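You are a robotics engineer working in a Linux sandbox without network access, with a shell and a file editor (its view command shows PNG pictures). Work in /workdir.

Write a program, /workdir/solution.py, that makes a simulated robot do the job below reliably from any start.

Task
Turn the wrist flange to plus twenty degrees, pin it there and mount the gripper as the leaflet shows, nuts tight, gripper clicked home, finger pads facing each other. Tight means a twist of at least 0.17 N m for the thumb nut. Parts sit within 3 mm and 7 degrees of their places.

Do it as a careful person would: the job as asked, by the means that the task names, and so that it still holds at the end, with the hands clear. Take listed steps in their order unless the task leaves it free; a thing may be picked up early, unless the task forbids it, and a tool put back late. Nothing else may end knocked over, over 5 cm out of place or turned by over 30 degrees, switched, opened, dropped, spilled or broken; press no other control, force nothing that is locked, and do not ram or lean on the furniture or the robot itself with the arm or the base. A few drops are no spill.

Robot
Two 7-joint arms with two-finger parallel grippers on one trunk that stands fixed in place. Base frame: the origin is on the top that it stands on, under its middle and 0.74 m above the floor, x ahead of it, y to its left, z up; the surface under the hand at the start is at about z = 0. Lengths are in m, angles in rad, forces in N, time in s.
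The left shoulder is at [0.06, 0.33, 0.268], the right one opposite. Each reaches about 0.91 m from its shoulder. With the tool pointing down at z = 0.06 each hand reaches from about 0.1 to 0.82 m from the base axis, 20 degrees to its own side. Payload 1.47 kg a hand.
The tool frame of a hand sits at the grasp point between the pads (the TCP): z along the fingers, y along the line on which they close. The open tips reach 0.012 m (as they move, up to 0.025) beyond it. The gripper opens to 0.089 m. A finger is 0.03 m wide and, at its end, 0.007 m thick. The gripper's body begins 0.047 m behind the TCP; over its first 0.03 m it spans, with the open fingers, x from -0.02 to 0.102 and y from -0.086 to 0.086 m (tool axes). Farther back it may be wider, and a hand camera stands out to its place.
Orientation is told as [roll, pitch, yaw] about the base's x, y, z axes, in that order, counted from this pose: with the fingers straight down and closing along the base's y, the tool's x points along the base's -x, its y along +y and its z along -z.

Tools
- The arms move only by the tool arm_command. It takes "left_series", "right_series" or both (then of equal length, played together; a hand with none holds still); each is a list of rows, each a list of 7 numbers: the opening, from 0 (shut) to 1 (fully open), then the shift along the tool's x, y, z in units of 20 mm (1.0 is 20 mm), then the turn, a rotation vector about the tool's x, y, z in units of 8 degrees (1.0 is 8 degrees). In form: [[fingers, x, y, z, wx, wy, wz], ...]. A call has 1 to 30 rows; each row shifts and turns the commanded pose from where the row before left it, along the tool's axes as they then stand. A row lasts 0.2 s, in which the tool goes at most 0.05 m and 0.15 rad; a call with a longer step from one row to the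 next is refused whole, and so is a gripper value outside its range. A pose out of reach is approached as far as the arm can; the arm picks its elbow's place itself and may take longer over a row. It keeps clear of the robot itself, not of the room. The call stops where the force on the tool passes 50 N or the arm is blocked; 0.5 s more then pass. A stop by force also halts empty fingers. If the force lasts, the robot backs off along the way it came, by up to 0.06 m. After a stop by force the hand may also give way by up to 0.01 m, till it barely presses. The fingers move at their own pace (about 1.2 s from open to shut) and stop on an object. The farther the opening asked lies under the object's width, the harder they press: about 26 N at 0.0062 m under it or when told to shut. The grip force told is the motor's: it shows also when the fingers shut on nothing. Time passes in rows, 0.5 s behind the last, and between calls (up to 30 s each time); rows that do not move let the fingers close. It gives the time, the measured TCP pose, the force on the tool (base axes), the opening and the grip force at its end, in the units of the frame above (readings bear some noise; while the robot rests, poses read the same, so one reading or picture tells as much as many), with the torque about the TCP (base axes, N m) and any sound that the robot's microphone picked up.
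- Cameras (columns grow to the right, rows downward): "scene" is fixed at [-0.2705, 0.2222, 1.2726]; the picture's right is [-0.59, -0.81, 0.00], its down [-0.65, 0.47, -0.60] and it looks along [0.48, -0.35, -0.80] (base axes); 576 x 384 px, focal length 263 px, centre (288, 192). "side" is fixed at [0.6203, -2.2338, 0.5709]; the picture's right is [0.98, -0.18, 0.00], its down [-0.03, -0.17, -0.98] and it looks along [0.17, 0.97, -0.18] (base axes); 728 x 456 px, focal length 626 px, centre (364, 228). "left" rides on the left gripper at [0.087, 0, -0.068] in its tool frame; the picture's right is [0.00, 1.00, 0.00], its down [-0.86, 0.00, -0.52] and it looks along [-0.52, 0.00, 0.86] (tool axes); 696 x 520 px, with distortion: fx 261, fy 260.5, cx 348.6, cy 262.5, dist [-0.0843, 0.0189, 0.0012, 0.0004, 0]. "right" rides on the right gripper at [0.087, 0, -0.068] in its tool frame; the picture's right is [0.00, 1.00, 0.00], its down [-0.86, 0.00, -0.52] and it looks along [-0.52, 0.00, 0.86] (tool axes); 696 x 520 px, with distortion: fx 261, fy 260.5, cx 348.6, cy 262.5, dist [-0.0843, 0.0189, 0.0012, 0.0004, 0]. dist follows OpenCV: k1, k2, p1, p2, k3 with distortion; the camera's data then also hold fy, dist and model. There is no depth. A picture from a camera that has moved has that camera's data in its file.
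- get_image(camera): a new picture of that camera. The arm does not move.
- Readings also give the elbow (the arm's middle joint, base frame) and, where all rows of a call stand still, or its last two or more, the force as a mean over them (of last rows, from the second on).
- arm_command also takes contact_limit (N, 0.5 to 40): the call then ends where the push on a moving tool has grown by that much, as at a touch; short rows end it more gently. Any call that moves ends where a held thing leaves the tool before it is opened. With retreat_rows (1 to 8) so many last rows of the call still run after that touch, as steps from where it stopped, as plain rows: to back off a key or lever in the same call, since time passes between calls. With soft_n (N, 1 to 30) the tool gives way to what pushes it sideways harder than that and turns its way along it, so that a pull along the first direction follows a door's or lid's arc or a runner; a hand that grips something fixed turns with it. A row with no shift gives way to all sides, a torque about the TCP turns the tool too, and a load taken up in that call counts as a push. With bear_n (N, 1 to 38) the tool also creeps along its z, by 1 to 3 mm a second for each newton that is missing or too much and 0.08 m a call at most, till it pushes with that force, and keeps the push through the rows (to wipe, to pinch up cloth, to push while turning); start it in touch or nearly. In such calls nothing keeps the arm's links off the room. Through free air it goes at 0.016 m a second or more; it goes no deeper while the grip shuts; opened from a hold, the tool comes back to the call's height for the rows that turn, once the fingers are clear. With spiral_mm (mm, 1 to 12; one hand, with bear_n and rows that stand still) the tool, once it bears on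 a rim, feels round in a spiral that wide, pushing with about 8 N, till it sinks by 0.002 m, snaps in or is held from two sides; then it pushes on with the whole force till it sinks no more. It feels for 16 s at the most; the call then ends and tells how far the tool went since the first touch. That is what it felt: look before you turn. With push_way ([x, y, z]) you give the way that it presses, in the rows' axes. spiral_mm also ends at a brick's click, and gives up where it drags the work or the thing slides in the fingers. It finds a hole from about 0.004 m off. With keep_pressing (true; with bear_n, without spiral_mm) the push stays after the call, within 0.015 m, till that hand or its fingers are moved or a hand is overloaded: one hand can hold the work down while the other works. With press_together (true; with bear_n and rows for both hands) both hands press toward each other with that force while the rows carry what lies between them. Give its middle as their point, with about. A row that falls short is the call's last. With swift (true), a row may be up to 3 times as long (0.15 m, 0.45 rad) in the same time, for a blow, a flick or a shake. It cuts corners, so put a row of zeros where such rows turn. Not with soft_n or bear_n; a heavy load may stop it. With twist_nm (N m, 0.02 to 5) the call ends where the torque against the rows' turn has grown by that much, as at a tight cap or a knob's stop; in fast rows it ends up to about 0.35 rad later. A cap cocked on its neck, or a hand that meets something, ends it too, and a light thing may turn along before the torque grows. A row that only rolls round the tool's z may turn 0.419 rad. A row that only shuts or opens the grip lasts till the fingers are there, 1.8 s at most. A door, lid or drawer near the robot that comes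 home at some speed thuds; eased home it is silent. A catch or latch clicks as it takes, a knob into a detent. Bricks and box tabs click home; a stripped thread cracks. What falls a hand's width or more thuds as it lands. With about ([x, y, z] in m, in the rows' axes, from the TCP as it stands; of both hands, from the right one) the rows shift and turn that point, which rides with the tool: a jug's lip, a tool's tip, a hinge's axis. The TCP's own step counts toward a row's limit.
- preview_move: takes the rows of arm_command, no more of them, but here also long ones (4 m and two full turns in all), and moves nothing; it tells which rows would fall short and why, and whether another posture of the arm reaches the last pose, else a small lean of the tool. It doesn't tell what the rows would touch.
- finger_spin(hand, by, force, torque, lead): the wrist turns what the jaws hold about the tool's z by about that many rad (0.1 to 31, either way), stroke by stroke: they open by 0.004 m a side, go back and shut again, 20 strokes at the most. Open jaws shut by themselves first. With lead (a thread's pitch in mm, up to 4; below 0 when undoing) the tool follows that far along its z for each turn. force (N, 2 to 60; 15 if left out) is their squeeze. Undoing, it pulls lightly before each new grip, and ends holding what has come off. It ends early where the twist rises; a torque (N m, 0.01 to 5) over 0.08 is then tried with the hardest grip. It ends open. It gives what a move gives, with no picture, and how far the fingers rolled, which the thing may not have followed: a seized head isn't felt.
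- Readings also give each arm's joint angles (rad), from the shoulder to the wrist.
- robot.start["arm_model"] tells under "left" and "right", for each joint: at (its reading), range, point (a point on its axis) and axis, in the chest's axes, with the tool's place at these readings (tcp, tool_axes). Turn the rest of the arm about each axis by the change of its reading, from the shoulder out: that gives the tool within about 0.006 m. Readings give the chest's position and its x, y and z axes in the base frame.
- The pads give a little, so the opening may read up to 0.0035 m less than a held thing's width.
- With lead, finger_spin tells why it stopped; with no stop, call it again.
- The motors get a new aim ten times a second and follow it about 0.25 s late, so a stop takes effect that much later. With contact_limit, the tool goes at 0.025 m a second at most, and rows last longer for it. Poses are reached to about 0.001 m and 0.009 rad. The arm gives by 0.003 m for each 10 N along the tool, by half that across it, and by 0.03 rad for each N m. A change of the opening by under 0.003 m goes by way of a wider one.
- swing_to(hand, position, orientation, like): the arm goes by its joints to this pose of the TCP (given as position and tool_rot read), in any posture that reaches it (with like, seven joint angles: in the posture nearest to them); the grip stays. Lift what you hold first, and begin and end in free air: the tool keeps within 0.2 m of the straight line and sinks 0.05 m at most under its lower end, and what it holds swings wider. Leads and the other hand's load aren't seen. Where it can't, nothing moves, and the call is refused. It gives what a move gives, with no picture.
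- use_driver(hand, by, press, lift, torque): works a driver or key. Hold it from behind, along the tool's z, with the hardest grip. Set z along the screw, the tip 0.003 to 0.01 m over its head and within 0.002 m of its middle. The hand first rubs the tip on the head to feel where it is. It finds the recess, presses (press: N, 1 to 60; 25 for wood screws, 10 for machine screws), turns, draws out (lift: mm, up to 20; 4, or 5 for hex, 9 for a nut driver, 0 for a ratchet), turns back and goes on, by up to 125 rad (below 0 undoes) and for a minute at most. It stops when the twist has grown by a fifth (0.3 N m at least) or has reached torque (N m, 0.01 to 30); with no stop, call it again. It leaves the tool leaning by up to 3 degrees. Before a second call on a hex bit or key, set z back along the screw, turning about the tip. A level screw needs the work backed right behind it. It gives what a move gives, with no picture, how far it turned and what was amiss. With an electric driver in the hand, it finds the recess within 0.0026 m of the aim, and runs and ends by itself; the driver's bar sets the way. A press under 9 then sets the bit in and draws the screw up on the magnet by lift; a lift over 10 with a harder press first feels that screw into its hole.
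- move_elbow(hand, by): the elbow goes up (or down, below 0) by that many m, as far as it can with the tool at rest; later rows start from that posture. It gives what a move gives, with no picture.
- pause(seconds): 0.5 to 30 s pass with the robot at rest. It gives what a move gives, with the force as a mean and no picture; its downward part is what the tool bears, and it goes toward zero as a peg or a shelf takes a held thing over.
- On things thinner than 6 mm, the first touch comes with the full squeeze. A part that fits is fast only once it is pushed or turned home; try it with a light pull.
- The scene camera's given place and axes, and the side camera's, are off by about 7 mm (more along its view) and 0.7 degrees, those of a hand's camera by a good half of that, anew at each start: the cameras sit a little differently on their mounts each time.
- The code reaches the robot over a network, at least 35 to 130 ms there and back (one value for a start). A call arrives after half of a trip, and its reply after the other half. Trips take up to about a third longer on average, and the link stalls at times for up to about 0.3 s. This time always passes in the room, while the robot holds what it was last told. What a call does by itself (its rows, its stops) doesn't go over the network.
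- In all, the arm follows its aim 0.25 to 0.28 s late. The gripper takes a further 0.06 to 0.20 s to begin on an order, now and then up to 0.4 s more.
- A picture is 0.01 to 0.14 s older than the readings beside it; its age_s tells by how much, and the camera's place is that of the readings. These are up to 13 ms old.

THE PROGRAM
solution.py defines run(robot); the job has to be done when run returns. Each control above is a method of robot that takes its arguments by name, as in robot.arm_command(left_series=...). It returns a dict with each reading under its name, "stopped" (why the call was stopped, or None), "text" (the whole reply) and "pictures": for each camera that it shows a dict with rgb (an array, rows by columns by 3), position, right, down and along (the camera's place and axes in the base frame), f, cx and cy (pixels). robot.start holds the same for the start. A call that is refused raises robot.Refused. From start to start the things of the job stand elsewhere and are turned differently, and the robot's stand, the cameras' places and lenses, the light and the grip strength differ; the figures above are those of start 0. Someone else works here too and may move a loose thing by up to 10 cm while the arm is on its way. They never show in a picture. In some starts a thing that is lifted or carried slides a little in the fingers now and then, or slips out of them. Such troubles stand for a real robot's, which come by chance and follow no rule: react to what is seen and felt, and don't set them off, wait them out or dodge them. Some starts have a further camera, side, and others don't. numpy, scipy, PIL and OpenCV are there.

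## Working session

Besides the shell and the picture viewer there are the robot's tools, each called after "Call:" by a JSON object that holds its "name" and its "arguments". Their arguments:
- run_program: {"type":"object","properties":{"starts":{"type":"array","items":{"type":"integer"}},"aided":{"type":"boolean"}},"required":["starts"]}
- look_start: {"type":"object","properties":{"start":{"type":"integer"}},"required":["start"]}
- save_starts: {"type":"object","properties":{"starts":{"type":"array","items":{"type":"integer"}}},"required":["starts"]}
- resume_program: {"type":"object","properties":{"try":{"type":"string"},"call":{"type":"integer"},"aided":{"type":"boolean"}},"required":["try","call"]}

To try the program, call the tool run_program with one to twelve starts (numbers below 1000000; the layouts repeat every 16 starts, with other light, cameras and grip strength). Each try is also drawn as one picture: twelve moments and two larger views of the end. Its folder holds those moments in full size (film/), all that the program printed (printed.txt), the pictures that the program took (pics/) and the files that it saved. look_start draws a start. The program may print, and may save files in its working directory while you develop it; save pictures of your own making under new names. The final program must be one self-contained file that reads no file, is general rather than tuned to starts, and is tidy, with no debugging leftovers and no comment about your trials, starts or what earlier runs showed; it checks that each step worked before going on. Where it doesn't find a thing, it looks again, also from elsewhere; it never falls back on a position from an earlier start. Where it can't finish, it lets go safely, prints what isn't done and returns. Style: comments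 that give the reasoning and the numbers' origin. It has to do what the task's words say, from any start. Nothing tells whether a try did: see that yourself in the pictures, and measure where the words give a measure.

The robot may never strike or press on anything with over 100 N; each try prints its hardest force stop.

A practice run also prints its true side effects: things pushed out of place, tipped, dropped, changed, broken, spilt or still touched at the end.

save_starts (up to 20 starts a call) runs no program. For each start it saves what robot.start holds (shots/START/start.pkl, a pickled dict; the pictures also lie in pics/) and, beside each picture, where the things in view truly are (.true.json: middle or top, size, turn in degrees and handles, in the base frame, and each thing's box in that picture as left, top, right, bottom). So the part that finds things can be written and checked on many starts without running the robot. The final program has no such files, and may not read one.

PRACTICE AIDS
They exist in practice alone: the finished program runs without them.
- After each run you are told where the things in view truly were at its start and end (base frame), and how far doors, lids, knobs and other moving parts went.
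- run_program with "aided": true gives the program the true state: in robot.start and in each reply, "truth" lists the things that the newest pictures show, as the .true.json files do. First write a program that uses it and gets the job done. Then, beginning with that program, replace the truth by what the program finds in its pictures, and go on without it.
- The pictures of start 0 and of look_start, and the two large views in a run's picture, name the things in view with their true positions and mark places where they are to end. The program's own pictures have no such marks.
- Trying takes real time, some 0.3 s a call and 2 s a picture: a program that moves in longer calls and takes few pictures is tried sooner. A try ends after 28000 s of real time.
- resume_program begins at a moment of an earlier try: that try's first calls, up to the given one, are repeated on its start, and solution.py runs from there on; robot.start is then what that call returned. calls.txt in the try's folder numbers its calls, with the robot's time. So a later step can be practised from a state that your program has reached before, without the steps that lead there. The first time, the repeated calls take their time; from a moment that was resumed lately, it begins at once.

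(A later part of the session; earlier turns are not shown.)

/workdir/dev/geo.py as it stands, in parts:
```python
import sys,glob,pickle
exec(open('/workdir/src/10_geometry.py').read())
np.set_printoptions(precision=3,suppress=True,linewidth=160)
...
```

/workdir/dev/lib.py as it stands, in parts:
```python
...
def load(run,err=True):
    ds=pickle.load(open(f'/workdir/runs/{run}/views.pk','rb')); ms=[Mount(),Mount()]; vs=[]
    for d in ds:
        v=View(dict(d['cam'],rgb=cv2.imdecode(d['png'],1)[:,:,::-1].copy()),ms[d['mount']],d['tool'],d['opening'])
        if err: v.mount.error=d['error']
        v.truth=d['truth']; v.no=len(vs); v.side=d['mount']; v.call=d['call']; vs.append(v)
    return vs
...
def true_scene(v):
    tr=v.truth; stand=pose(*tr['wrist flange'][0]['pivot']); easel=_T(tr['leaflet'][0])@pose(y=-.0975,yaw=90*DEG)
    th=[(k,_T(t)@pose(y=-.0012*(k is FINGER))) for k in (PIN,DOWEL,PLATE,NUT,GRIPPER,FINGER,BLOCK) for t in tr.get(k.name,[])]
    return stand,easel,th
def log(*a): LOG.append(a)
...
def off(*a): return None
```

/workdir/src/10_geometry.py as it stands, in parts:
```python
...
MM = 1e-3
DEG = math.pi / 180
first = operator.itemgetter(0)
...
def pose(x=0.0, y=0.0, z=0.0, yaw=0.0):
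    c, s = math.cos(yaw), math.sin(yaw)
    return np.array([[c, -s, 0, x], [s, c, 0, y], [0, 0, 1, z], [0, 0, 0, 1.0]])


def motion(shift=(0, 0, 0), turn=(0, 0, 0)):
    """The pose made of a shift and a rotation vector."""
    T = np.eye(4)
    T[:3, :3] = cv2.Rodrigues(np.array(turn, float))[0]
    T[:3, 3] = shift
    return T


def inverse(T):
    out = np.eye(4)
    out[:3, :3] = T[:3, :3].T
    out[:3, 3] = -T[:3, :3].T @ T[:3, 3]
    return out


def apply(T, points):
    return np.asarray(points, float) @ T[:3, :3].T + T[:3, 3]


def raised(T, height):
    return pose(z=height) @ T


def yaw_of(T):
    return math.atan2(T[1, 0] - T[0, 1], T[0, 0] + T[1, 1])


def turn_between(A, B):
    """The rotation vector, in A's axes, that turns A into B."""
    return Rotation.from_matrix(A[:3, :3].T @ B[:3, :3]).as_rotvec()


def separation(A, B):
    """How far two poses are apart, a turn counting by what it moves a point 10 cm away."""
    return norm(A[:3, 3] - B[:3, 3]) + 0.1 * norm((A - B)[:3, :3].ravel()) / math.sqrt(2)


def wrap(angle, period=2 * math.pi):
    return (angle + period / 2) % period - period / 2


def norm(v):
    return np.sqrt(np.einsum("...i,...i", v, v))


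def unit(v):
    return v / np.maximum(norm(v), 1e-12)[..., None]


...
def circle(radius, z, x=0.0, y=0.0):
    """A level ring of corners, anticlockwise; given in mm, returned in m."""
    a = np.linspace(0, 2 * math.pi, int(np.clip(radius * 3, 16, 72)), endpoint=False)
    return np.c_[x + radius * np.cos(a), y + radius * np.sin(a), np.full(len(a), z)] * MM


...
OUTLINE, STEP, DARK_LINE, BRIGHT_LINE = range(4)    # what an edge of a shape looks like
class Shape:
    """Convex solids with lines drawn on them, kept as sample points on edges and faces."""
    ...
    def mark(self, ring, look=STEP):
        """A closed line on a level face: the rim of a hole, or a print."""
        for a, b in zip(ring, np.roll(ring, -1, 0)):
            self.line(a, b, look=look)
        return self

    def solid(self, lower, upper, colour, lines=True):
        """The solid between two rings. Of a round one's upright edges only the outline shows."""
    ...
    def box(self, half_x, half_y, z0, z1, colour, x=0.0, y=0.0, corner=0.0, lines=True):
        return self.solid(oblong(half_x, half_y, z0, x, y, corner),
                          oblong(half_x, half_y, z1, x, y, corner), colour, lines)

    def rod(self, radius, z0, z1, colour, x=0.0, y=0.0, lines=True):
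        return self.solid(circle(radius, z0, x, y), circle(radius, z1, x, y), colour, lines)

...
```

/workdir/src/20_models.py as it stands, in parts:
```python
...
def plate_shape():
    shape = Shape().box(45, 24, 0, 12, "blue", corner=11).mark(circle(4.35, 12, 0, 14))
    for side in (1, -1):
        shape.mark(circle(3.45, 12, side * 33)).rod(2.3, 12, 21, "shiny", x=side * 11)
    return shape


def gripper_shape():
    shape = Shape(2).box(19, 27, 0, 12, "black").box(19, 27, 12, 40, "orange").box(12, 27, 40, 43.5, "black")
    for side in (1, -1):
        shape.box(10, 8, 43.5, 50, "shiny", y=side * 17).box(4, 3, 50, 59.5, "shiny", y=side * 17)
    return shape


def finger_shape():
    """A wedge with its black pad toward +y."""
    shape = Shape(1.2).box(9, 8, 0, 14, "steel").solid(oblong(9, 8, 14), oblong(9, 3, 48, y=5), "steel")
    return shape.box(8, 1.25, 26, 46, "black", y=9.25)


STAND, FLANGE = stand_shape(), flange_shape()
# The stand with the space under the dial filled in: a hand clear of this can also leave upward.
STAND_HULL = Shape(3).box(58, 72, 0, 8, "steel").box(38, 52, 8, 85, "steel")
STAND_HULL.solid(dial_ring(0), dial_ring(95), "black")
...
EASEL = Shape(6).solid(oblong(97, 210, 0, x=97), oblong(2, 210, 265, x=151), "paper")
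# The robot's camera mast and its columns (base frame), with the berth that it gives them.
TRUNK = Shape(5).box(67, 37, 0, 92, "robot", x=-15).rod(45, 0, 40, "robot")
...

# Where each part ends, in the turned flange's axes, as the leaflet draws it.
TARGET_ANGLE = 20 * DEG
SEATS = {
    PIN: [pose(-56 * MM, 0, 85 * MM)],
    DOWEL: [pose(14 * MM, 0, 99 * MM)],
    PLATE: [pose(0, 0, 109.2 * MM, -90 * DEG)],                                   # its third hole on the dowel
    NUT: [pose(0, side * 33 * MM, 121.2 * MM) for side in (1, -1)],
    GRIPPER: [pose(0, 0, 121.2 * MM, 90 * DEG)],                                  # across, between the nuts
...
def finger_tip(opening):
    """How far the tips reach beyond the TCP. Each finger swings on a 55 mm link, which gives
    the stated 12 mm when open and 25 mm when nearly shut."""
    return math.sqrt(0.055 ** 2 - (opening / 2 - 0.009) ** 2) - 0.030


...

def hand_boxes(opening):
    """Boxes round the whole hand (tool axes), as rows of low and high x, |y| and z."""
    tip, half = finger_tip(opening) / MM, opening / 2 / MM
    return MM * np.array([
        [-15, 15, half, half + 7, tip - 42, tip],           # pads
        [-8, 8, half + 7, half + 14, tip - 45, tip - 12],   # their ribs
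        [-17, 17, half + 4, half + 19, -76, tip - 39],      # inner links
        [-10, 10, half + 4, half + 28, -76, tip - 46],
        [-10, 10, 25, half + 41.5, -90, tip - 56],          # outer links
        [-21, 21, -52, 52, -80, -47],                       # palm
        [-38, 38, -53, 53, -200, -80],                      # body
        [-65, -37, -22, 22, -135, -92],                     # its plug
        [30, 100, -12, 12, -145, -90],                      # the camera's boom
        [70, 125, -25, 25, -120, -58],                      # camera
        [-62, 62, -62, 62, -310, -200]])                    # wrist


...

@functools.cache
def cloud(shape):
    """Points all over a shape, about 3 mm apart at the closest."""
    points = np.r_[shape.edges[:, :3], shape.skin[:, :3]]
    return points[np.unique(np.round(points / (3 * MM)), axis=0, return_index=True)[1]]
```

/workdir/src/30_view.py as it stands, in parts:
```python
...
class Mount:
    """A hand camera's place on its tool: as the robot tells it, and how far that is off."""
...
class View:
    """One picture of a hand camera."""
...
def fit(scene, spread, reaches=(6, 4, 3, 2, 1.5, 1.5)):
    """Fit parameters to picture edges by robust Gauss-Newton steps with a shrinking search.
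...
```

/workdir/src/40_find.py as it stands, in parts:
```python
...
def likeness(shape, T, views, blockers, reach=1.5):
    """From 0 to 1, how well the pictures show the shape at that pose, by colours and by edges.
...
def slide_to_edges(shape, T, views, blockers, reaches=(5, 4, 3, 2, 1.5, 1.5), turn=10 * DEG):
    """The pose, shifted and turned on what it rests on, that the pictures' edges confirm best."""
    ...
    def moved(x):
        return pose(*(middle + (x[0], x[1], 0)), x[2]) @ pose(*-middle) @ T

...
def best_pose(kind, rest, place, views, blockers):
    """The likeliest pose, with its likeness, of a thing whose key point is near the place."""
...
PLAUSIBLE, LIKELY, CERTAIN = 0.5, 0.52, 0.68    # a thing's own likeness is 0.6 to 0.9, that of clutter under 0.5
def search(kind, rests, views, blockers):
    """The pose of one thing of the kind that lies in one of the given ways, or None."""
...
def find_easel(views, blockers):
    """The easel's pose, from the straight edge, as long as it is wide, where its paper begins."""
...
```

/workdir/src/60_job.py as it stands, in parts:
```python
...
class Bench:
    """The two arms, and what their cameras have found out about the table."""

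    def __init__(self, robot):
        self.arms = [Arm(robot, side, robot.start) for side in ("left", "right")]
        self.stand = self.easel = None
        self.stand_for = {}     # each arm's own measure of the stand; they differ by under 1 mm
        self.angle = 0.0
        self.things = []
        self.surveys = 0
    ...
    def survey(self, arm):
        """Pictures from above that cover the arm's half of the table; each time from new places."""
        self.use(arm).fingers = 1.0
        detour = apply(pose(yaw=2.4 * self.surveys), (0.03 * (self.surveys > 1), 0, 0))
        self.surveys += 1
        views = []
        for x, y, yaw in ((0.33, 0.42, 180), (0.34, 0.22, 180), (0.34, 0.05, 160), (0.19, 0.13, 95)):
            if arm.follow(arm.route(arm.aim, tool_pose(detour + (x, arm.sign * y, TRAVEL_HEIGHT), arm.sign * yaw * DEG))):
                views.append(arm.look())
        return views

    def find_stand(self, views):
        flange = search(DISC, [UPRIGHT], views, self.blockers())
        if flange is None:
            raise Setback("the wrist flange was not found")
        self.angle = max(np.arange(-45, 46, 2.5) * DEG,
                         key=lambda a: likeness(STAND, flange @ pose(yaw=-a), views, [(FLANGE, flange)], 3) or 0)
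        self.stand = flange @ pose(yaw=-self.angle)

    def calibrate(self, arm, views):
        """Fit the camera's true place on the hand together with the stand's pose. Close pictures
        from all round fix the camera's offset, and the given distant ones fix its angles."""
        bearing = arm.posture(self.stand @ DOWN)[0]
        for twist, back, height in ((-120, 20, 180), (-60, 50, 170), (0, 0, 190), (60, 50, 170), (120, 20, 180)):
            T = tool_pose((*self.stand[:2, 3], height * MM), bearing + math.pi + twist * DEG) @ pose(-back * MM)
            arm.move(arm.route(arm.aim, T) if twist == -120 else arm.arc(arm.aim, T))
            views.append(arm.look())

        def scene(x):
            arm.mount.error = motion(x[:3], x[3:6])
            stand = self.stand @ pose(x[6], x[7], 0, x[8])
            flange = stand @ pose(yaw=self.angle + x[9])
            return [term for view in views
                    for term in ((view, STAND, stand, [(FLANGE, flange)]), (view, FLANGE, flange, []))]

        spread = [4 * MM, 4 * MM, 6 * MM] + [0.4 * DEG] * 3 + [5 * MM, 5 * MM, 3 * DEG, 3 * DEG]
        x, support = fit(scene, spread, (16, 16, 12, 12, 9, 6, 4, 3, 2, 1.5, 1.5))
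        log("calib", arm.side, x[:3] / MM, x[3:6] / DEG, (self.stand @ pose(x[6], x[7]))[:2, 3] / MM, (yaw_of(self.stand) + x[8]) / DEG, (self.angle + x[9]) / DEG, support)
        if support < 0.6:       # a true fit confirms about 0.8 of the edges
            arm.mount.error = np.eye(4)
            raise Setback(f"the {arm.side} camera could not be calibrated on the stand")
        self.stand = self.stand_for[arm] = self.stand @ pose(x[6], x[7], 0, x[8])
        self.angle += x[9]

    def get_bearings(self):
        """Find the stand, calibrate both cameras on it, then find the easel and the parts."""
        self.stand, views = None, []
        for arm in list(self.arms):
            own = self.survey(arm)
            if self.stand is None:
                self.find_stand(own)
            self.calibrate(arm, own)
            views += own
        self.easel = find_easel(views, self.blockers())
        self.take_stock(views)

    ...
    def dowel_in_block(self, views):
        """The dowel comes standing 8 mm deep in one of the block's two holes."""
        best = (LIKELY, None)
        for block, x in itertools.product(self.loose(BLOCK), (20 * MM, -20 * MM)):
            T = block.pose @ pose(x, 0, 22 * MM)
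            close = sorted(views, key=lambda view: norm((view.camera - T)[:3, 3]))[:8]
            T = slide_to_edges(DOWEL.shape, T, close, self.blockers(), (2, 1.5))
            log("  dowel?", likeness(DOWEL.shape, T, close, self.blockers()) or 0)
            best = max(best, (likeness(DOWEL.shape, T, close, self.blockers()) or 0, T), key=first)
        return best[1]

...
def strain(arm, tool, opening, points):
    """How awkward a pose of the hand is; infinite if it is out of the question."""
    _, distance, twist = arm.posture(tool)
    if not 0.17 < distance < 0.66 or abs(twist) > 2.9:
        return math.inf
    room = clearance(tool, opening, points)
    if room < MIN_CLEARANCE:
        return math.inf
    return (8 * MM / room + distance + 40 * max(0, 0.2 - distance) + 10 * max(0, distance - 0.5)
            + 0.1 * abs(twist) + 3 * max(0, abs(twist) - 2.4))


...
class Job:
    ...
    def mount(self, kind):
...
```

```bash
cd /workdir && cp -r src src_v1 && python3 - <<'E'
s=open('src/20_models.py').read()
a=s.index("# The robot's camera mast"); b=s.index("# Where each part ends")
s=s[:a]+'''# The robot's camera mast (foot, overhanging plate, pole) and its two columns, in the base frame.
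TRUNK = Shape(3).rod(48, 0, 85, "robot").box(86, 26, 85, 110, "robot", x=-15)
TRUNK.solid(circle(18, 110, -8), circle(20, 600, -115), "robot")
for _y in (330, -330):
    TRUNK.rod(64, 0, 330, "robot", 60, _y).box(50, 45, 0, 60, "robot", -30, _y * 1.06)     # and its cable


@dataclass(frozen=True)
class Hold:
    """Two opposite faces of a part that the pads can press on (mm, in the part's axes)."""
    yaw: float          # at zero the fingers close along y
    width: float
    floor: float        # the tips stay above this height, clear of what the part sits in
    top: float
    reach: float = 0    # of the faces, to either side of the middle; zero if they are round
    true: bool = True   # whether they are parallel, so that the part sits square in the fingers

    @property
    def face(self):
        """Points midway between the two faces, about 1 mm apart, before the turn by yaw."""
        x, z = np.meshgrid(np.arange(-self.reach, self.reach + 1), np.arange(self.floor, self.top + 0.1))
        return np.c_[x.ravel(), 0 * x.ravel(), z.ravel()] * MM


@dataclass(frozen=True, eq=False)
class Kind:
    name: str
    shape: Shape
    symmetry: int           # in how many turns about z it looks the same; 0 if it is round
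    key: tuple              # the colour that gives it away, and a point (mm) within that colour
    holds: tuple = ()
    entry: float = 0.0      # how far above its seat it first meets its mate
    falls: tuple = ()       # the other ways in which it can lie, as turns about x and y in degrees

    @property
    def key_point(self):
        return np.array(self.key[1:]) * MM

    @property
    def middle(self):
        return (self.shape.corners.min(0) + self.shape.corners.max(0)) / 2

    @property
    def rests(self):
        """Its poses at rest on z = 0, the upright one first."""
        turned = [motion(turn=np.array([x, y, 0]) * DEG) for x, y in ((0, 0), *self.falls)]
        return [raised(T, -apply(T, self.shape.corners)[:, 2].min()) for T in turned]

    def yaw_spread(self, T):
        """How far a fit may turn it about the vertical; a round thing on its end shows no turn."""
        return 10 * DEG if self.symmetry or abs(T[2, 2]) < 0.999 else 1e-5

    def turns(self, round_steps):
        count = self.symmetry or round_steps
        return np.arange(count) * 2 * math.pi / count


PIN = Kind("index pin", Shape(1).rod(2.8, 0, 24, "shiny").rod(8, 24, 46.7, "red"), 0, ("red", 0, 0, 35),
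           holds=(Hold(0, 16.4, 30, 46),), entry=24.5 * MM, falls=((0, 90), (0, 78)))
DOWEL = Kind("dowel", Shape(0.8).rod(4, 0, 21.7, "shiny"), 0, ("shiny", 0, 0, 11),
             holds=(Hold(0, 8, 13, 21),), entry=11 * MM, falls=((0, 90),))
PLATE = Kind("adapter plate", plate_shape(), 1, ("blue", 0, 0, 9),
             holds=(Hold(0, 48, 2, 12, 34),), entry=24 * MM, falls=((157.5, 0), (-157.5, 0), (0, 90), (0, -90)))
NUT = Kind("thumb nut", nut_shape(), 0, ("brass", 0, 0, 15),
           holds=(Hold(0, 24.5, 9, 19),), entry=12 * MM, falls=((0, 180), (0, 90), (0, 60)))
GRIPPER = Kind("air gripper", gripper_shape(), 2, ("orange", 0, 0, 28),
               holds=(Hold(0, 54, 17, 40, 19), Hold(90 * DEG, 38, 23, 40, 27)), entry=19 * MM,
               falls=((0, 90), (90, 0)))
FINGER = Kind("gripper finger", finger_shape(), 1, ("steel", 0, 0, 13),
              holds=(Hold(90 * DEG, 18, 12, 44, 6), Hold(0, 17, 2, 26, 9, true=False)), entry=10 * MM,
              falls=((0, 90), (0, -90), (-84.5, 0), (106.4, 0)))
BLOCK = Kind("pin block", block_shape(), 2, ("black", 0, 0, 20))
DISC = Kind("wrist flange", FLANGE, 1, ("orange", -53, 0, 105))

'''+s[b:]
s=s.replace('''def gripper_shape():''','''def nut_shape():
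    return Shape(1).rod(8, 0, 7, "brass").rod(12.1, 7, 19, "brass").mark(circle(2.8, 19))


def block_shape():
    return Shape(2).box(40, 20, 0, 30, "black").mark(circle(4, 30, 20)).mark(circle(4, 30, -20))


def gripper_shape():''')
a=s.index("def hand_boxes"); b=s.index("@functools.cache\ndef cloud")
s=s[:a]+'''@functools.cache
def hand_boxes(opening):
    """Boxes round the hand (tool axes), as rows of low and high x, |y| and z. They were measured
    in pictures that one hand took of the other."""
    tip, half = finger_tip(opening) / MM, opening / 2 / MM
    swing = 31 * DEG + math.asin((half - 9) / 55)
    knuckle_y, knuckle_z = 35 + 55 * math.sin(swing), -91 + 55 * math.cos(swing)
    return MM * np.array([
        [-15, 15, half, half + 7, tip - 42, tip],                       # pads
        [-8, 8, half + 7, half + 14, tip - 45, tip - 8],                # their ribs
        [-14, 14, half, half + 19, -76, tip - 39],                      # inner links
        [-7, 7, half + 4, (half + 18 + knuckle_y) / 2, -76, tip - 46],  # outer links
        [-7, 7, 25, knuckle_y, -90, knuckle_z + 12],                    # knuckles
        [-21, 28, 0, 40, -80, -47], [-16, 22, 0, 52, -80, -47],         # palm
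        [-38, 38, 0, 30, -200, -80], [-28, 28, 0, 53, -200, -80],       # body
        [-56, -33, 0, 18, -120, -77],                                   # its plug
        [30, 90, 0, 7, -130, -85], [71, 109, 0, 15, -98, -61],          # the camera and its boom
        [-50, 50, 0, 50, -300, -200]])                                  # wrist


def clearance(tool, opening, points):
    """The least distance from a hand at that pose to any of the points, up to 6 cm."""
    local = apply(inverse(tool), points)
    local[:, 1] = abs(local[:, 1])
    local = local[(abs(local[:, 0] - 0.025) < 0.145) & (local[:, 1] < 0.15) & (local[:, 2] < 0.09)]
    boxes = hand_boxes(opening)
    outside = np.maximum(boxes[:, ::2] - local[:, None], local[:, None] - boxes[:, 1::2])
    return float(norm(np.maximum(outside, 0)).min(initial=0.06))


def lowest(tool, boxes):
    """The height of the lowest corner of those boxes of the hand."""
    x, y, z, height = tool[2]
    return height + ((x * boxes[:, :2]).min(1) - abs(y) * boxes[:, 3] + (z * boxes[:, 4:]).min(1)).min()


'''+s[b:]
open('src/20_models.py','w').write(s)

s=open('src/10_geometry.py').read()
s=s.replace('''def yaw_of(T):''','''def about(point, T):
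    """The motion T, made about that point instead of the origin."""
    return pose(*point) @ T @ pose(*-point)


def yaw_of(T):''')
open('src/10_geometry.py','w').write(s)
s=open('src/40_find.py').read()
s=s.replace("return pose(*(middle + (x[0], x[1], 0)), x[2]) @ pose(*-middle) @ T","return about(middle, pose(x[0], x[1], 0, x[2])) @ T")
open('src/40_find.py','w').write(s)
E
cat > src/50_arm.py <<'E'


# --------------------------------------------------------------------------------------------
# One arm
# --------------------------------------------------------------------------------------------

FULL_OPENING = 0.089
DOWN = np.diag([-1.0, 1.0, -1.0, 1.0])      # the tool with the fingers straight down, yaw 0
WRIST = (0, 0, -0.25)                       # the wrist joint in the tool's axes, from the arm model
SHOULDERS = {"left": np.array([0.06, 0.33]), "right": np.array([0.06, -0.33])}
TRAVEL_HEIGHT = 0.30                        # a held part then passes over the finished work (0.22 m)


class Setback(Exception):
    """A step did not work out this time."""


def tool_pose(position, yaw):
    """The tool pointing straight down."""
    return pose(*position, yaw) @ DOWN


def aloft(T, height=TRAVEL_HEIGHT):
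    return raised(T, max(0.0, height - T[2, 3]))


class Arm:
    def __init__(self, robot, side, heard):
        self.robot, self.side, self.state = robot, side, robot.start
        self.sign = 1 if side == "left" else -1
        self.shoulder = SHOULDERS[side]
        self.mount = Mount()
        self.heard = heard                  # all sounds so far, a list that both arms add to
        self.load = None                    # the plan by which it holds a part
        self.aim = self.tool                # the commanded pose, which the rows build on
        self.fingers = min(1.0, self.opening / FULL_OPENING)

    @property
    def tool(self):
        turn = Rotation.from_euler("xyz", self.state[f"{self.side}_tool_rot"]).as_rotvec()
        return motion(self.state[f"{self.side}_position"], turn) @ DOWN

    @property
    def opening(self):
        return self.state[f"{self.side}_gripper_width"]

    @property
    def force(self):
        return np.array(self.state[f"{self.side}_force"])

    @property
    def joints(self):
        return np.array(self.state[f"{self.side}_joint angles"])

    def look(self):
        picture = self.robot.get_image(camera=self.side)["pictures"][self.side]
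        return View(picture, self.mount, self.tool, self.opening)

    def posture(self, T):
        """The wrist's bearing and distance from the shoulder, and the hand's twist. The twist is
        about the last joint's angle: zero with the camera outermost, at its stop near a half turn."""
        out = apply(T, WRIST)[:2] - self.shoulder
        bearing = math.atan2(out[1], out[0])
        return np.array([bearing, norm(out), wrap(yaw_of(T @ DOWN) + math.pi - bearing)])

    def over(self, position, twist):
        """The tool pointing down at that position, with that twist."""
        return tool_pose(position, self.posture(tool_pose(position, 0))[0] + math.pi + twist)

    def arc(self, start, end):
        """Waypoints that lead the wrist round the shoulder, and the twist not across its stop."""
        before, after = self.posture(start), self.posture(end)
        leans = [turn_between(tool_pose((0, 0, 0), yaw_of(T @ DOWN)), T) for T in (start, end)]
        count = math.ceil(max(*abs(after - before)[[0, 2]] / (0.5, 1.5), norm(leans[1] - leans[0]) / 0.6) + 1e-9)
        path = []
        for share in np.arange(1, count) / count:
            bearing, distance, twist = before + share * (after - before)
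            T = tool_pose((0, 0, start[2, 3] + share * (end[2, 3] - start[2, 3])), twist + bearing - math.pi)
            T = T @ motion(turn=leans[0] + share * (leans[1] - leans[0]))
            T[:2, 3] = self.shoulder + apply(pose(yaw=bearing), (distance, 0, 0))[:2] - apply(T, WRIST)[:2]
            path.append(T)
        return path + [end]

    def route(self, start, end):
        """Straight up, across over everything, straight down."""
        return [aloft(start), *self.arc(aloft(start), aloft(end)), end]

    def steps(self, path, stride, turn):
        """The path from the present aim on, cut into steps of at most that length and angle."""
        poses = [self.aim]
        for goal in path:
            here = poses[-1]
            shift, rotation = goal[:3, 3] - here[:3, 3], turn_between(here, goal)
            count = max(1, math.ceil(norm(shift) / stride), math.ceil(norm(rotation) / turn))
            poses += [motion(shift * share) @ here @ motion(turn=rotation * share)
                      for share in np.arange(1, count + 1) / count]
        return poses

    def series(self, poses):
        """The rows that lead through the poses, in arm_command's units of 20 mm and 8 degrees."""
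        rows = [[self.fingers, *((inverse(A) @ B)[:3, 3] / 0.02).tolist(), *(turn_between(A, B) / (8 * DEG)).tolist()]
                for A, B in itertools.pairwise(poses)]
        return {f"{self.side}_series": rows}

    def reaches(self, path):
        try:
            reply = self.robot.preview_move(**self.series(self.steps(path, 4.0, 4.0)))
        except self.robot.Refused:
            log("preview refused")
            return False
        log("preview", reply["text"][:160])
        return "fall short" not in reply["text"]

    def call(self, control, **arguments):
        self.state = control(**arguments)
        self.heard += re.findall(r"\w+", " ".join(re.findall(r"heard: (.*)", self.state["text"])))
        return self.state

    def follow(self, path, stride=0.04, turn=0.14, **options):
        """Run through the waypoints. False if the arm was stopped or fell short."""
        poses = self.steps(path, stride, turn)
        for begin in range(0, len(poses) - 1, 30):
            piece = poses[begin:begin + 31]
            reply = self.call(self.robot.arm_command, **self.series(piece), **options)
            if reply["stopped"] or "out of reach" in reply["text"]:
                # After a touch the aim stays on the path, as far along as the tool got.
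                tool = self.tool
                got = min(self.steps(piece, stride / 20, turn / 20), key=lambda T: separation(T, tool))
                self.aim = got if separation(got, tool) < 4 * MM else tool
                return False
            self.aim = piece[-1]
        return True

    def move(self, path, **options):
        if not self.follow(path, **options):
            raise Setback(f"the {self.side} arm was stopped on its way")

    def travel(self, target):
        self.move(self.route(self.aim, target))

    def approach(self, target):
        """Go to a pose close by, making good on the way most of what the arm is off its aim."""
        off_aim = (inverse(self.aim) @ self.tool)[:3, 3], turn_between(self.aim, self.tool)
        self.aim = self.aim @ motion(0.7 * off_aim[0], 0.7 * off_aim[1])
        self.move([target], stride=0.01)

    def push(self, depth, force, stride=1.5 * MM):
        """Go down (or up, below zero) by that much at most. True if that force was met on the way."""
        return not self.follow([raised(self.aim, -depth)], stride=stride, contact_limit=force)

    def feel_in(self, force):
        """Let the robot feel for the hole under the held part and push it in. True if it went in."""
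        down = (-self.aim[2, :3]).tolist()
        reply = self.call(self.robot.arm_command, **self.series([self.aim] * 4),
                          bear_n=force, spiral_mm=4, push_way=down)
        self.aim = motion((self.tool - self.aim)[:3, 3]) @ self.aim
        return "it sank" in reply["text"]

    def relax(self):
        """Take the strain out of the arm, which gives 0.3 mm a newton along the tool, half that across."""
        for _ in range(2):
            if norm(self.force) > 4:
                self.follow([self.aim @ motion(self.force @ self.aim[:3, :3] * (0.15, 0.15, 0.3) * MM)])

    def set_opening(self, width):
        self.fingers = float(np.clip(width / FULL_OPENING, 0, 1))
        self.follow([self.aim])

    def unwind(self):
        """Rise and turn the hand away from its stop, where its pose does not tell which way it is wound."""
        above = aloft(self.aim)
        self.move([above, above @ motion(turn=(0, 0, 0.2 * self.sign * self.joints[-1]))])

    def straighten(self):
        """Rise, and untwist the upper arm if it has wound up: its first and third joints can turn
        against each other with the tool at rest, till one of them is at its stop."""
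        self.follow([aloft(self.aim)])
        if abs(self.joints[2]) > 1.2:
            self.follow([aloft(self.aim, TRAVEL_HEIGHT + 0.06)])      # a swing may sink by 0.05 m
            bearing, _, twist = self.posture(self.aim)
            like = [-self.sign * bearing, -0.3, 0, 2.1, 0, 1.3, self.sign * twist]
            log("straighten", self.side, self.joints)
            self.call(self.robot.swing_to, hand=self.side, position=self.aim[:3, 3].tolist(),
                      orientation=Rotation.from_matrix((self.aim @ DOWN)[:3, :3]).as_euler("xyz").tolist(),
                      like=[float(angle) for angle in like])
            log("straightened", self.joints, (self.tool - self.aim)[:3, 3] / MM)

    def park(self):
        """Go out to its own side, where the arm leaves the other one the whole table."""
        rest = self.over(apply(pose(*self.shoulder, TRAVEL_HEIGHT, self.sign * 65 * DEG), (0.36, 0, 0)), 0)
        if separation(self.aim, rest) > 0.07:
            self.straighten()
            self.travel(rest)
E
git mv 2>/dev/null; rm src/60_job.py
cat > src/60_bench.py <<'E'


# --------------------------------------------------------------------------------------------
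# What is where
# --------------------------------------------------------------------------------------------

UPRIGHT = np.eye(4)
STOCK = {PLATE: 1, GRIPPER: 1, BLOCK: 1, PIN: 1, NUT: 2, FINGER: 2, DOWEL: 1}    # the plainest first
LEDGES = np.array([110, 95, 121, 8]) * MM       # flange, dial, mounted plate, the stand's foot
MIN_CLEARANCE = 1 * MM


@dataclass(eq=False)
class Thing:
    kind: Kind
    pose: np.ndarray
    seat: np.ndarray = None     # where it sits on the flange, once it does

    @property
    def level(self):
        """The height of what it rests on."""
        return apply(self.pose, self.kind.shape.corners)[:, 2].min()


class Room:
    """What a hand has to keep clear of."""

    def __init__(self, blockers):
        trunk, *others = [apply(T, cloud(STAND_HULL if shape is STAND else shape)) for shape, T in blockers]
        self.things = np.concatenate(others)
        self.points = np.r_[trunk, self.things]

    def strain(self, arm, tool, opening):
        """How awkward a pose of the hand is; infinite if it is out of the question."""
        _, distance, twist = arm.posture(tool)
        cramp = min(norm(apply(tool, WRIST)[:2] - shoulder) for shoulder in SHOULDERS.values())
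        # The limits are those that preview_move shows; the tool never points upward.
        if cramp < 0.17 or distance > 0.66 or abs(twist) > 2.9 or tool[2, 2] > 0.1:
            return math.inf
        room = clearance(tool, opening, self.points)
        if min(room, lowest(tool, hand_boxes(opening))) < MIN_CLEARANCE or self.meets_wrist(tool):
            return math.inf
        return (8 * MM / room + distance + 40 * max(0, 0.21 - cramp) + 10 * max(0, distance - 0.5)
                + 0.1 * abs(twist) + 3 * max(0, abs(twist) - 2.4) + 1.5 * math.acos(max(-1, min(1, -tool[2, 2]))))

    def meets_wrist(self, tool):
        """The wrist's housing stands out by 0.12 m, to whichever side the arm happens to put it."""
        local = apply(inverse(tool), self.things) - WRIST
        return ((abs(local[:, 2]) < 0.05) & (norm(local[:, :2]) < 0.12)).any()


class Bench:
    """The two arms, and what their cameras have found out about the table."""

    def __init__(self, robot):
        self.heard = []
        self.arms = [Arm(robot, side, self.heard) for side in SHOULDERS]
        self.stand = self.easel = None
        self.stand_for = {}     # each arm's own measure of the stand; they differ by under 1 mm
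        self.angle = 0.0
        self.things = []
        self.surveys = 0

    def use(self, arm):
        """One arm works at a time, with the other out of the way. It comes first in the list."""
        for other in self.arms:
            if other is not arm:
                other.park()
        self.arms.sort(key=lambda other: other is not arm)
        return arm

    def flange(self, arm=None):
        return self.stand_for.get(arm, self.stand) @ pose(yaw=self.angle)

    def loose(self, kind=None):
        return [t for t in self.things if t.seat is None and kind in (None, t.kind)]

    def missing(self):
        return [kind for kind, count in STOCK.items() for _ in range(count - sum(t.kind is kind for t in self.things))]

    def blockers(self, but=None):
        """All that is known, as (shape, pose), beginning with the robot's own trunk."""
        placed = [(TRUNK, UPRIGHT)]
        if self.easel is not None:
            placed += [(EASEL, self.easel)]
        if self.stand is not None:
            placed += [(STAND, self.stand), (FLANGE, self.flange())]
        return placed + [(t.kind.shape, t.pose) for t in self.things if t is not but]

    def survey(self, arm):
        """Pictures from above that cover the arm's half of the table; each time from new places."""
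        self.use(arm).fingers = 1.0
        arm.straighten()
        detour = apply(pose(yaw=2.4 * self.surveys), (0.03 * (self.surveys > 1), 0, 0))
        self.surveys += 1
        views = []
        for x, y, yaw in ((0.33, 0.42, 180), (0.34, 0.22, 180), (0.34, 0.05, 160), (0.19, 0.13, 95)):
            T = tool_pose(detour + (x, arm.sign * y, TRAVEL_HEIGHT), arm.sign * yaw * DEG)
            if arm.follow(arm.route(arm.aim, T)):
                views.append(arm.look())
        return views

    def find_stand(self, views):
        _, flange = search(DISC, [UPRIGHT], views, self.blockers())
        if flange is None:
            raise Setback("the wrist flange was not found")
        self.angle = max(np.arange(-45, 46, 2.5) * DEG,
                         key=lambda a: likeness(STAND, flange @ pose(yaw=-a), views, [(FLANGE, flange)], 3) or 0)
        self.stand = flange @ pose(yaw=-self.angle)

    def calibrate(self, arm, views):
        """Fit the camera's true place on the hand together with the stand's pose. Close pictures
        from all round fix the camera's offset, and the given distant ones fix its angles."""
        for twist, back, height in ((-120, 20, 180), (-60, 50, 170), (0, 0, 190), (60, 50, 170), (120, 20, 180)):
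            T = arm.over((*self.stand[:2, 3], height * MM), twist * DEG) @ pose(-back * MM)
            arm.move(arm.route(arm.aim, T) if twist == -120 else arm.arc(arm.aim, T))
            views.append(arm.look())

        def scene(x):
            arm.mount.error = motion(x[:3], x[3:6])
            stand = self.stand @ pose(x[6], x[7], 0, x[8])
            flange = stand @ pose(yaw=self.angle + x[9])
            return [term for view in views
                    for term in ((view, STAND, stand, [(FLANGE, flange)]), (view, FLANGE, flange, []))]

        spread = [4 * MM, 4 * MM, 6 * MM] + [0.4 * DEG] * 3 + [5 * MM, 5 * MM, 3 * DEG, 3 * DEG]
        x, support = fit(scene, spread, (16, 16, 12, 12, 9, 6, 4, 3, 2, 1.5, 1.5))
        log("calib", arm.side, x[:3] / MM, x[3:6] / DEG, (self.stand @ pose(x[6], x[7]))[:2, 3] / MM, (yaw_of(self.stand) + x[8]) / DEG, (self.angle + x[9]) / DEG, support)
        if support < 0.6:       # a true fit confirms about 0.8 of the edges
            arm.mount.error = np.eye(4)
            raise Setback(f"the {arm.side} camera could not be calibrated on the stand")
        self.stand = self.stand_for[arm] = self.stand @ pose(x[6], x[7], 0, x[8])
        self.angle += x[9]

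    def get_bearings(self):
        """Find the stand, calibrate both cameras on it, then find the easel and the parts."""
        self.stand, views = None, []
        for arm in self.arms:
            arm.unwind()
        for arm in list(self.arms):
            own = self.survey(arm)
            if self.stand is None:
                self.find_stand(own)
            self.calibrate(arm, own)
            views += own
        self.easel = find_easel(views, self.blockers())
        for kind in self.missing():
            self.find(kind, [UPRIGHT], views)

    def find(self, kind, rests, views):
        """Add one more thing of the kind if the pictures show one, and return it."""
        T = self.dowel_in_block(views) if kind is DOWEL else None
        if T is None:
            _, T = search(kind, rests, views, self.blockers())
        if T is None:
            return None
        log("found", kind.name, T[:3, 3] / MM, T[2, :3], "true", off(kind, T))
        self.things.append(Thing(kind, T))
        return self.things[-1]

    def dowel_in_block(self, views):
        """The dowel comes standing 8 mm deep in one of the block's two holes."""
        best = (LIKELY, None)
        for block, x in itertools.product(self.loose(BLOCK), (20 * MM, -20 * MM)):
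            T = block.pose @ pose(x, 0, 22 * MM)
            close = sorted(views, key=lambda view: norm((view.camera - T)[:3, 3]))[:8]
            T = slide_to_edges(DOWEL.shape, T, close, self.blockers(), (2, 1.5))
            best = max(best, (likeness(DOWEL.shape, T, close, self.blockers()) or 0, T), key=first)
        return best[1]

    def confirm(self, thing, views, least):
        """Refine a loose thing's pose from new pictures. If they show it with less than that
        likeness it has been moved, and is forgotten."""
        shape, blockers = thing.kind.shape, self.blockers(thing)
        T = slide_to_edges(shape, thing.pose, views, blockers, turn=thing.kind.yaw_spread(thing.pose))
        score = likeness(shape, T, views, blockers)
        log("confirm", thing.kind.name, (T - thing.pose)[:2, 3] / MM, wrap(yaw_of(T @ inverse(thing.pose))) / DEG, score, "true", off(thing.kind, T))
        if score is None:
            return True
        if score < least:
            self.things.remove(thing)
            return False
        if score > LIKELY:
            thing.pose = T
        return True

    def examine(self, thing):
        """Tell from close pictures, taken from three sides, just how a disturbed thing lies."""
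        kind, place, blockers = thing.kind, apply(thing.pose, thing.kind.key_point), self.blockers(thing)
        room = Room(self.blockers())
        arm = self.use(min(self.arms, key=lambda arm: abs(norm(place[:2] - arm.shoulder) - 0.3)))
        out = place[:2] - arm.shoulder
        spot = arm.shoulder + unit(out) * np.clip(norm(out), 0.24, 0.58)
        arm.fingers, views = 1.0, []
        arm.straighten()
        for twist in (-1.9, 0.0, 1.9):
            T = arm.over((*spot, place[2] + 0.06), twist)
            while T[2, 3] < TRAVEL_HEIGHT and clearance(T, FULL_OPENING, room.points) < 0.015:
                T = raised(T, 0.02)
            if arm.reaches(arm.route(arm.aim, T)) and arm.follow(arm.route(arm.aim, T)):
                views.append(arm.look())
        rests = [raised(rest, thing.level) for rest in kind.rests]
        found = [best_pose(kind, rest, np.r_[place[:2], apply(rest, kind.key_point)[2]], views, blockers) for rest in rests]
        score, thing.pose = max(found, key=first)
        log("examine", kind.name, [round(f[0], 2) for f in found], thing.pose[:3, 3] / MM, thing.pose[2, :3], "true", off(kind, thing.pose))
        if score < LIKELY:
            self.things.remove(thing)

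    def look_again(self):
        """Survey the table anew for what is missing, in whatever way it may lie now."""
        views = [view for arm in list(self.arms) for view in self.survey(arm)]
        for thing in self.loose():
            self.confirm(thing, views, DOUBTFUL)
        for kind in self.missing():
            on_stand = [raised(rest, level) for level in LEDGES for rest in kind.rests]
            thing = self.find(kind, kind.rests, views) or self.find(kind, on_stand, views)
            if thing and kind is not BLOCK:
                self.examine(thing)
E
cat > src/70_plan.py <<'E'


# --------------------------------------------------------------------------------------------
# Choosing a grip
# --------------------------------------------------------------------------------------------

FINGER_GAP = 6 * MM         # between an open pad and the part
LIFT = 65 * MM              # straight up by this much, a part is above all the loose ones


@dataclass(eq=False)
class Grip:
    tool: np.ndarray        # the tool's pose in the part's axes
    width: float            # of the part between the pads
    opening: float          # of the fingers as they come and go
    cost: float
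    true: bool              # whether the part's pose in the fingers is sure enough to mount it


@dataclass(eq=False)
class Plan:
    thing: Thing
    arm: Arm
    grip: Grip
    end: np.ndarray         # the part's pose at the end
    seat: np.ndarray        # that place on the flange; None if it is on the table

    @property
    def pick(self):
        return self.thing.pose @ self.grip.tool

    @property
    def place(self):
        return self.end @ self.grip.tool


def pad_places(thing, hold, frame, lean, tolerant):
    """Yields (cost, tool, middle of the contact) for a hand that closes along the frame's y,
    leans about that line, and reaches as far down as it may, at several places along the part."""
    face, pads = apply(frame, hold.face), hand_boxes(hold.width * MM)[:1]
    line = frame[:3, 1]
    down = unit(line * line[2] - (0, 0, 1))
    square = motion(face.mean(0))
    square[:3, :3] = np.c_[np.cross(line, down), line, down]
    floor = max(thing.level + 1.5 * MM, face[:, 2].mean() - 16 * MM)
    if frame[2, 2] > 0.99:
        floor = thing.level + hold.floor * MM
    for slide in np.arange(-42, 43, 3) * MM:
        tool = square @ pose(slide) @ motion(turn=(0, lean, 0)) @ pose(z=-pads[0, 5])
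        sink = min(lowest(tool, pads), lowest(tool, pads + np.array([0, 0, 1, 1, 0, 0]) * FINGER_GAP)) - floor
        tool = motion(down * sink / -down[2]) @ tool
        local = apply(inverse(tool), face)
        # Only what lies 1.5 mm inside the pad's edges counts, for the errors in the part's place.
        contact = (abs(local[:, 0]) < 13.5 * MM) & (abs(local[:, 2] - pads[0, 4:].mean()) < 19.5 * MM)
        extent = norm(np.ptp(local[contact], axis=0)) if contact.any() else 0.0
        if extent > (2.5 if tolerant else 3.5) * MM:
            middle = face[contact].mean(0)
            lever = norm((middle - apply(thing.pose, thing.kind.middle))[:2])
            yield 8 * MM / extent + lever / (15 * MM) + abs(local[contact, 0].mean()) / (30 * MM), tool, middle


def grips(thing, tolerant):
    """Yields the grips of a part as it lies. With tolerant, there are also those that hold it
    off the pads' middle or askew, and the hand's angles go in finer steps."""
    kind, back = thing.kind, inverse(thing.pose)
    on_end = abs(thing.pose[2, 2]) > 0.99
    fine = 1 + tolerant
    skews = (0, 15, -15, 30, -30) if tolerant and on_end and kind.symmetry else (0,)
    for hold, yaw in itertools.product(kind.holds, (0, math.pi) if kind.symmetry else kind.turns(24 * fine)):
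        frame = thing.pose @ pose(yaw=hold.yaw + yaw)
        if abs(frame[2, 1]) > (0.45 if kind.symmetry else 0.05):    # the fingers close about level
            continue
        for lean in np.linspace(-60, 60, 8 * fine + 1) * DEG:
            places = sorted(pad_places(thing, hold, frame, lean, tolerant), key=first)
            for (cost, tool, middle), skew in itertools.product(places if tolerant else places[:1], skews):
                span = hold.width / math.cos(skew * DEG) + 2 * min(15, hold.reach) * abs(math.tan(skew * DEG))
                central = norm(apply(back, middle)[:2]) < 8 * MM
                yield Grip(back @ about(middle, pose(yaw=skew * DEG)) @ tool, hold.width * MM,
                           span * MM + 2 * FINGER_GAP, cost + abs(skew) / 20 + (not hold.true),
                           hold.true and central and not skew)


class Planner:
    """Chooses the arm, the grip and the place for a part."""

    def __init__(self, bench):
        self.bench = bench
        self.failed = []        # (arm, tool) of grips that went wrong; they are tried last

    def choose(self, kind):
        """A plan that brings a loose part to a free seat. A part that is hemmed in or has fallen
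        over may have to be stood on a free spot first, and one that is upside down on its side."""
        things = self.bench.loose(kind)
        if not things:
            raise Setback(f"the {kind.name} was not found")
        for tolerant in (False, True):
            options = [option for thing in things for option in self.options(thing, tolerant)]
            plan = self.first_in_reach(options)
            if plan:
                return plan
        raise Setback(f"no grip of the {kind.name} is in reach")

    def options(self, thing, tolerant):
        """Yields (cost, plan) for the grips that suit both the thing and a place for it."""
        room, offered = Room(self.bench.blockers(thing)), list(grips(thing, tolerant))
        for arm in self.bench.arms:
            seats, spots = self.seats(arm, thing), self.spots(arm, thing, room) if tolerant else []
            for grip in offered:
                ends = seats * grip.true + spots
                pick = thing.pose @ grip.tool
                cost = grip.cost + room.strain(arm, pick, grip.opening) if ends else math.inf
                if cost < math.inf:
                    cost += 2 * sum(other is arm and separation(pick, T) < 0.03 for other, T in self.failed)
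                    end_cost, end, seat = self.best_end(arm, grip, ends, room)
                    if end_cost < math.inf:
                        yield cost + end_cost, Plan(thing, arm, grip, end, seat)

    @staticmethod
    def best_end(arm, grip, ends, room):
        return min(((cost + room.strain(arm, end @ grip.tool, grip.opening), end, seat) for cost, end, seat in ends), key=first)

    def seats(self, arm, thing):
        """The free seats on the flange, as (cost, pose, seat), in every turn that looks the same."""
        bench, kind = self.bench, thing.kind
        return [(0, bench.flange(arm) @ seat @ pose(yaw=turn), seat) for seat in SEATS[kind]
                if not any(t.seat is seat for t in bench.things) for turn in kind.turns(24)]

    @staticmethod
    def spots(arm, thing, room):
        """Poses on the roomiest spots of the table that are handy for the arm, as (cost, pose, None)."""
        spots = np.array([apply(pose(*arm.shoulder, 0, bearing * DEG), (distance, 0, 0))
                          for bearing in range(-40, 41, 5) for distance in (0.26, 0.30, 0.34)])
        space = np.array([norm(room.points[:, :2] - spot[:2]).min() for spot in spots])
        spot = spots[np.argmax(np.minimum(space, 0.12) - 0.1 * abs(spots[:, 1]) - (abs(spots[:, 1]) > 0.45))]
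        rests = [(2, UPRIGHT)]
        if thing.pose[2, 2] < -0.5:
            rests += [(4, rest) for rest in thing.kind.rests if abs(rest[2, 2]) < 0.6]
        return [(cost, pose(*spot, yaw * DEG) @ rest, None) for cost, rest in rests for yaw in range(0, 360, 30)]

    def way_in(self, plan):
        """The hand's way to its grip. Near a column or the easel, a leaning hand has more room if
        it comes along its own axis than straight down."""
        low = raised(plan.pick, LIFT)
        slanting = low @ pose(z=-0.06 - 0.08 * norm(low[:2, 2]))
        points = Room(self.bench.blockers(plan.thing)).points
        high = max(aloft(low, slanting[2, 3]), slanting, key=lambda T: clearance(T, FULL_OPENING, points))
        return [high, low, plan.pick]

    def first_in_reach(self, options):
        """The cheapest plan that the robot's own preview confirms, or None."""
        options = sorted(options, key=first)
        for _ in range(30):
            if not options:
                break
            cost, plan = options[0]
            arm, way = self.bench.use(plan.arm), self.way_in(plan)
            log("plan", plan.thing.kind.name, len(options), arm.side, cost, "twist", arm.posture(plan.pick)[2], arm.posture(plan.place)[2], "lean", math.acos(-plan.pick[2, 2] * .999999) / DEG, math.acos(-plan.place[2, 2] * .999999) / DEG, "open", plan.grip.opening / MM, plan.grip.cost, plan.seat is not None)
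            arm.fingers = plan.grip.opening / FULL_OPENING
            arm.straighten()
            if arm.reaches(arm.route(arm.aim, way[0]) + way[1:] + way[1::-1] + arm.route(way[0], plan.place)):
                return plan
            options = [(cost, other) for cost, other in options if other.arm is not arm
                       or max(separation(other.pick, plan.pick), separation(other.place, plan.place) / 4) > 0.03]
        return None
E
cat > /tmp/t.py <<'E'
exec(open('/workdir/dev/lib.py').read())
class R:
    Refused=Exception
    start=pickle.load(open('/workdir/shots/0/start.pkl','rb'))
def layout(s):
    tr={}
    for f in glob.glob(f'/workdir/shots/{s}/pics/*.true.json'):
        d=json.load(open(f))
        for t in (d if isinstance(d,list) else d.get('things',d)):
            l=tr.setdefault(t['name'],[])
            if not any(u['centre']==t['centre'] for u in l): l.append(t)
    class V: truth=tr
    b=Bench(R); b.stand,b.easel,th=true_scene(V); b.things=[Thing(k,T) for k,T in th]; b.angle=TARGET_ANGLE
    return b
def desc(c,p,n):
    a=p.arm; room=Room(b.blockers(p.thing))
    return f"{p.thing.kind.name[-6:]} n{n} {a.side[0]} c{c:.1f} g{p.grip.cost:.1f} lean {math.acos(-p.pick[2,2]*.999999)/DEG:.0f},{math.acos(-p.place[2,2]*.999999)/DEG:.0f} tw {a.posture(p.pick)[2]:.1f},{a.posture(p.place)[2]:.1f} room {clearance(p.pick,p.grip.opening,room.points)/MM:.0f},{clearance(p.place,p.grip.opening,room.points)/MM:.0f} op{p.grip.opening/MM:.0f} {'seat' if p.seat is not None else 'TABLE%.1f'%p.end[2,2]}"
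if __name__=='__main__' and sys.argv[1]!='lib':
  for s in map(int,sys.argv[1:]):
    b=layout(s); P=Planner(b); T0=time.time()
    for kind,seats in SEATS.items():
        for _ in seats:
            if not b.loose(kind): continue
            for tol in (False,True):
                t0=time.time(); o=sorted([x for t in b.loose(kind) for x in P.options(t,tol)],key=first)
                if o and (o[0][0]>4 or tol): print(s,tol,desc(*o[0],len(o)),'%.0fs'%(time.time()-t0),flush=True)
                if o and o[0][0]<6: break
            if not o: print(s,kind.name,'NONE'); continue
            p=o[0][1]; seat=p.seat if p.seat is not None else P.seats(p.arm,p.thing)[0][2]; p.thing.seat=seat; p.thing.pose=b.flange()@seat
    print(s,'%.0fs'%(time.time()-T0))
E
export OMP_NUM_THREADS=1 OPENBLAS_NUM_THREADS=1; (timeout 500 python3 /tmp/t.py 8 0 2 & timeout 500 python3 /tmp/t.py 1 12; wait)
```

```text
Traceback (most recent call last):
  File "/tmp/t.py", line 1, in <module>
    exec(open('/workdir/dev/lib.py').read())
    ~~~~^^^^^^^^^^^^^^^^^^^^^^^^^^^^^^^^^^^^
  File "<string>", line 2, in <module>
  File "/workdir/src/20_models.py", line 75, in <module>
    TRUNK.solid(circle(18, 110, -8), circle(20, 600, -115), "robot")
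    ~~~~~~~~~~~^^^^^^^^^^^^^^^^^^^^^^^^^^^^^^^^^^^^^^^^^^^^^^^^^^^^^
  File "/workdir/src/10_geometry.py", line 131, in solid
    sides = unit(np.cross(next_lower - lower, upper - lower))
                                              ~~~~~~^~~~~~~
ValueError: operands could not be broadcast together with shapes (60,3) (54,3) 
Traceback (most recent call last):
  File "/tmp/t.py", line 1, in <module>
    exec(open('/workdir/dev/lib.py').read())
    ~~~~^^^^^^^^^^^^^^^^^^^^^^^^^^^^^^^^^^^^
  File "<string>", line 2, in <module>
  File "/workdir/src/20_models.py", line 75, in <module>
    TRUNK.solid(circle(18, 110, -8), circle(20, 600, -115), "robot")
    ~~~~~~~~~~~^^^^^^^^^^^^^^^^^^^^^^^^^^^^^^^^^^^^^^^^^^^^^^^^^^^^^
  File "/workdir/src/10_geometry.py", line 131, in solid
    sides = unit(np.cross(next_lower - lower, upper - lower))
                                              ~~~~~~^~~~~~~
ValueError: operands could not be broadcast together with shapes (60,3) (54,3) 
```

```bash
cd /workdir && python3 - <<'E'
s=open('src/20_models.py').read()
s=s.replace('circle(18, 110, -8), circle(20, 600, -115)','circle(18, 110, -8), circle(18, 600, -115)').replace('TRUNK = Shape(3)','TRUNK = Shape(4)')
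a=s.index("def clearance"); b=s.index("def lowest")
s=s[:a]+'''def clearance(tool, opening, points):
    """The least distance from a hand at that pose to any of the points, up to 5 cm."""
    x, y, z = apply(inverse(tool), points).T
    near = (abs(x - 0.025) < 0.135) & (abs(y) < 0.14) & (z < 0.075)
    boxes, squares = hand_boxes(opening).astype(np.float32), 0
    for axis, at in enumerate(np.float32([x[near], abs(y[near]), z[near]])):
        squares += (at - np.clip(at, boxes[:, 2 * axis, None], boxes[:, 2 * axis + 1, None])) ** 2
    return math.sqrt(squares.min(initial=0.05 ** 2))


'''+s[b:]
a=s.index("@functools.cache\ndef cloud")
s=s[:a]+'''@functools.cache
def cloud(shape):
    """Points all over a shape, thinned out to one in each small cube; those on edges come first."""
    points = np.r_[shape.edges[shape.edges[:, 12] != OUTLINE, :3], shape.skin[:, :3]]
    return points[np.unique(np.round(points / max(3 * MM, 1.5 * shape.spacing)), axis=0, return_index=True)[1]]
'''
s=s.replace("STAND_HULL = Shape(3)","STAND_HULL = Shape(2.5)")
open('src/20_models.py','w').write(s)
s=open('src/60_bench.py').read()
s=s.replace('''        room = clearance(tool, opening, self.points)
        if min(room, lowest(tool, hand_boxes(opening))) < MIN_CLEARANCE or self.meets_wrist(tool):
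''','''        if lowest(tool, hand_boxes(opening)) < MIN_CLEARANCE:
            return math.inf
        room = clearance(tool, opening, self.points)
        if room < MIN_CLEARANCE or self.meets_wrist(tool):
''')
open('src/60_bench.py','w').write(s)
s=open('src/70_plan.py').read()
a=s.index("        for tolerant in (False, True):"); b=s.index("    def seats(")
s=s[:a]+'''        for tolerant in (False, True):
            options = []
            for thing in things:
                offered = list(grips(thing, tolerant))
                for arm in self.bench.arms:
                    options += self.options(thing, arm, offered, tolerant)
            plan = self.first_in_reach(options)
            if plan:
                return plan
        raise Setback(f"no grip of the {kind.name} is in reach")

    def options(self, thing, arm, offered, tolerant):
        """(cost, plan) for the handiest distinct grips that suit both the thing and a place for it."""
        room = Room(self.bench.blockers(thing))
        seats, spots = self.seats(arm, thing), self.spots(arm, thing, room) if tolerant else []
        picks = [(grip.cost + room.strain(arm, thing.pose @ grip.tool, grip.opening), grip) for grip in offered]
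        options = []
        for cost, grip in sorted(picks, key=first):
            if cost == math.inf or len(options) == 40:
                break
            pick, ends = thing.pose @ grip.tool, seats * grip.true + spots
            if ends and all(separation(pick, plan.pick) > 0.015 for _, plan in options):
                end_cost, end, seat = self.best_end(arm, grip, ends, room)
                cost += end_cost + 2 * sum(other is arm and separation(pick, T) < 0.03 for other, T in self.failed)
                if cost < math.inf:
                    options.append((cost, Plan(thing, arm, grip, end, seat)))
        return options

    @staticmethod
    def best_end(arm, grip, ends, room):
        return min(((cost + room.strain(arm, end @ grip.tool, grip.opening), end, seat)
                    for cost, end, seat in ends), key=first)

'''+s[b:]
s=s.replace('''                central = norm(apply(back, middle)[:2]) < 8 * MM
''','''                central = norm(apply(back, middle)[:2]) < 8 * MM and lowest(back @ tool, hand_boxes(span * MM)[:1]) > 0
''')
open('src/70_plan.py','w').write(s)
E
export OMP_NUM_THREADS=1 OPENBLAS_NUM_THREADS=1; (timeout 500 python3 /tmp/t.py 8 0 2 3 4 5 6 7 & timeout 500 python3 /tmp/t.py 1 12 9 10 11 13 14 15; wait)
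```

```text
Traceback (most recent call last):
  File "/tmp/t.py", line 25, in <module>
    t0=time.time(); o=sorted([x for t in b.loose(kind) for x in P.options(t,tol)],key=first)
                                                                ~~~~~~~~~^^^^^^^
TypeError: Planner.options() missing 2 required positional arguments: 'offered' and 'tolerant'
Traceback (most recent call last):
  File "/tmp/t.py", line 25, in <module>
    t0=time.time(); o=sorted([x for t in b.loose(kind) for x in P.options(t,tol)],key=first)
                                                                ~~~~~~~~~^^^^^^^
TypeError: Planner.options() missing 2 required positional arguments: 'offered' and 'tolerant'
```

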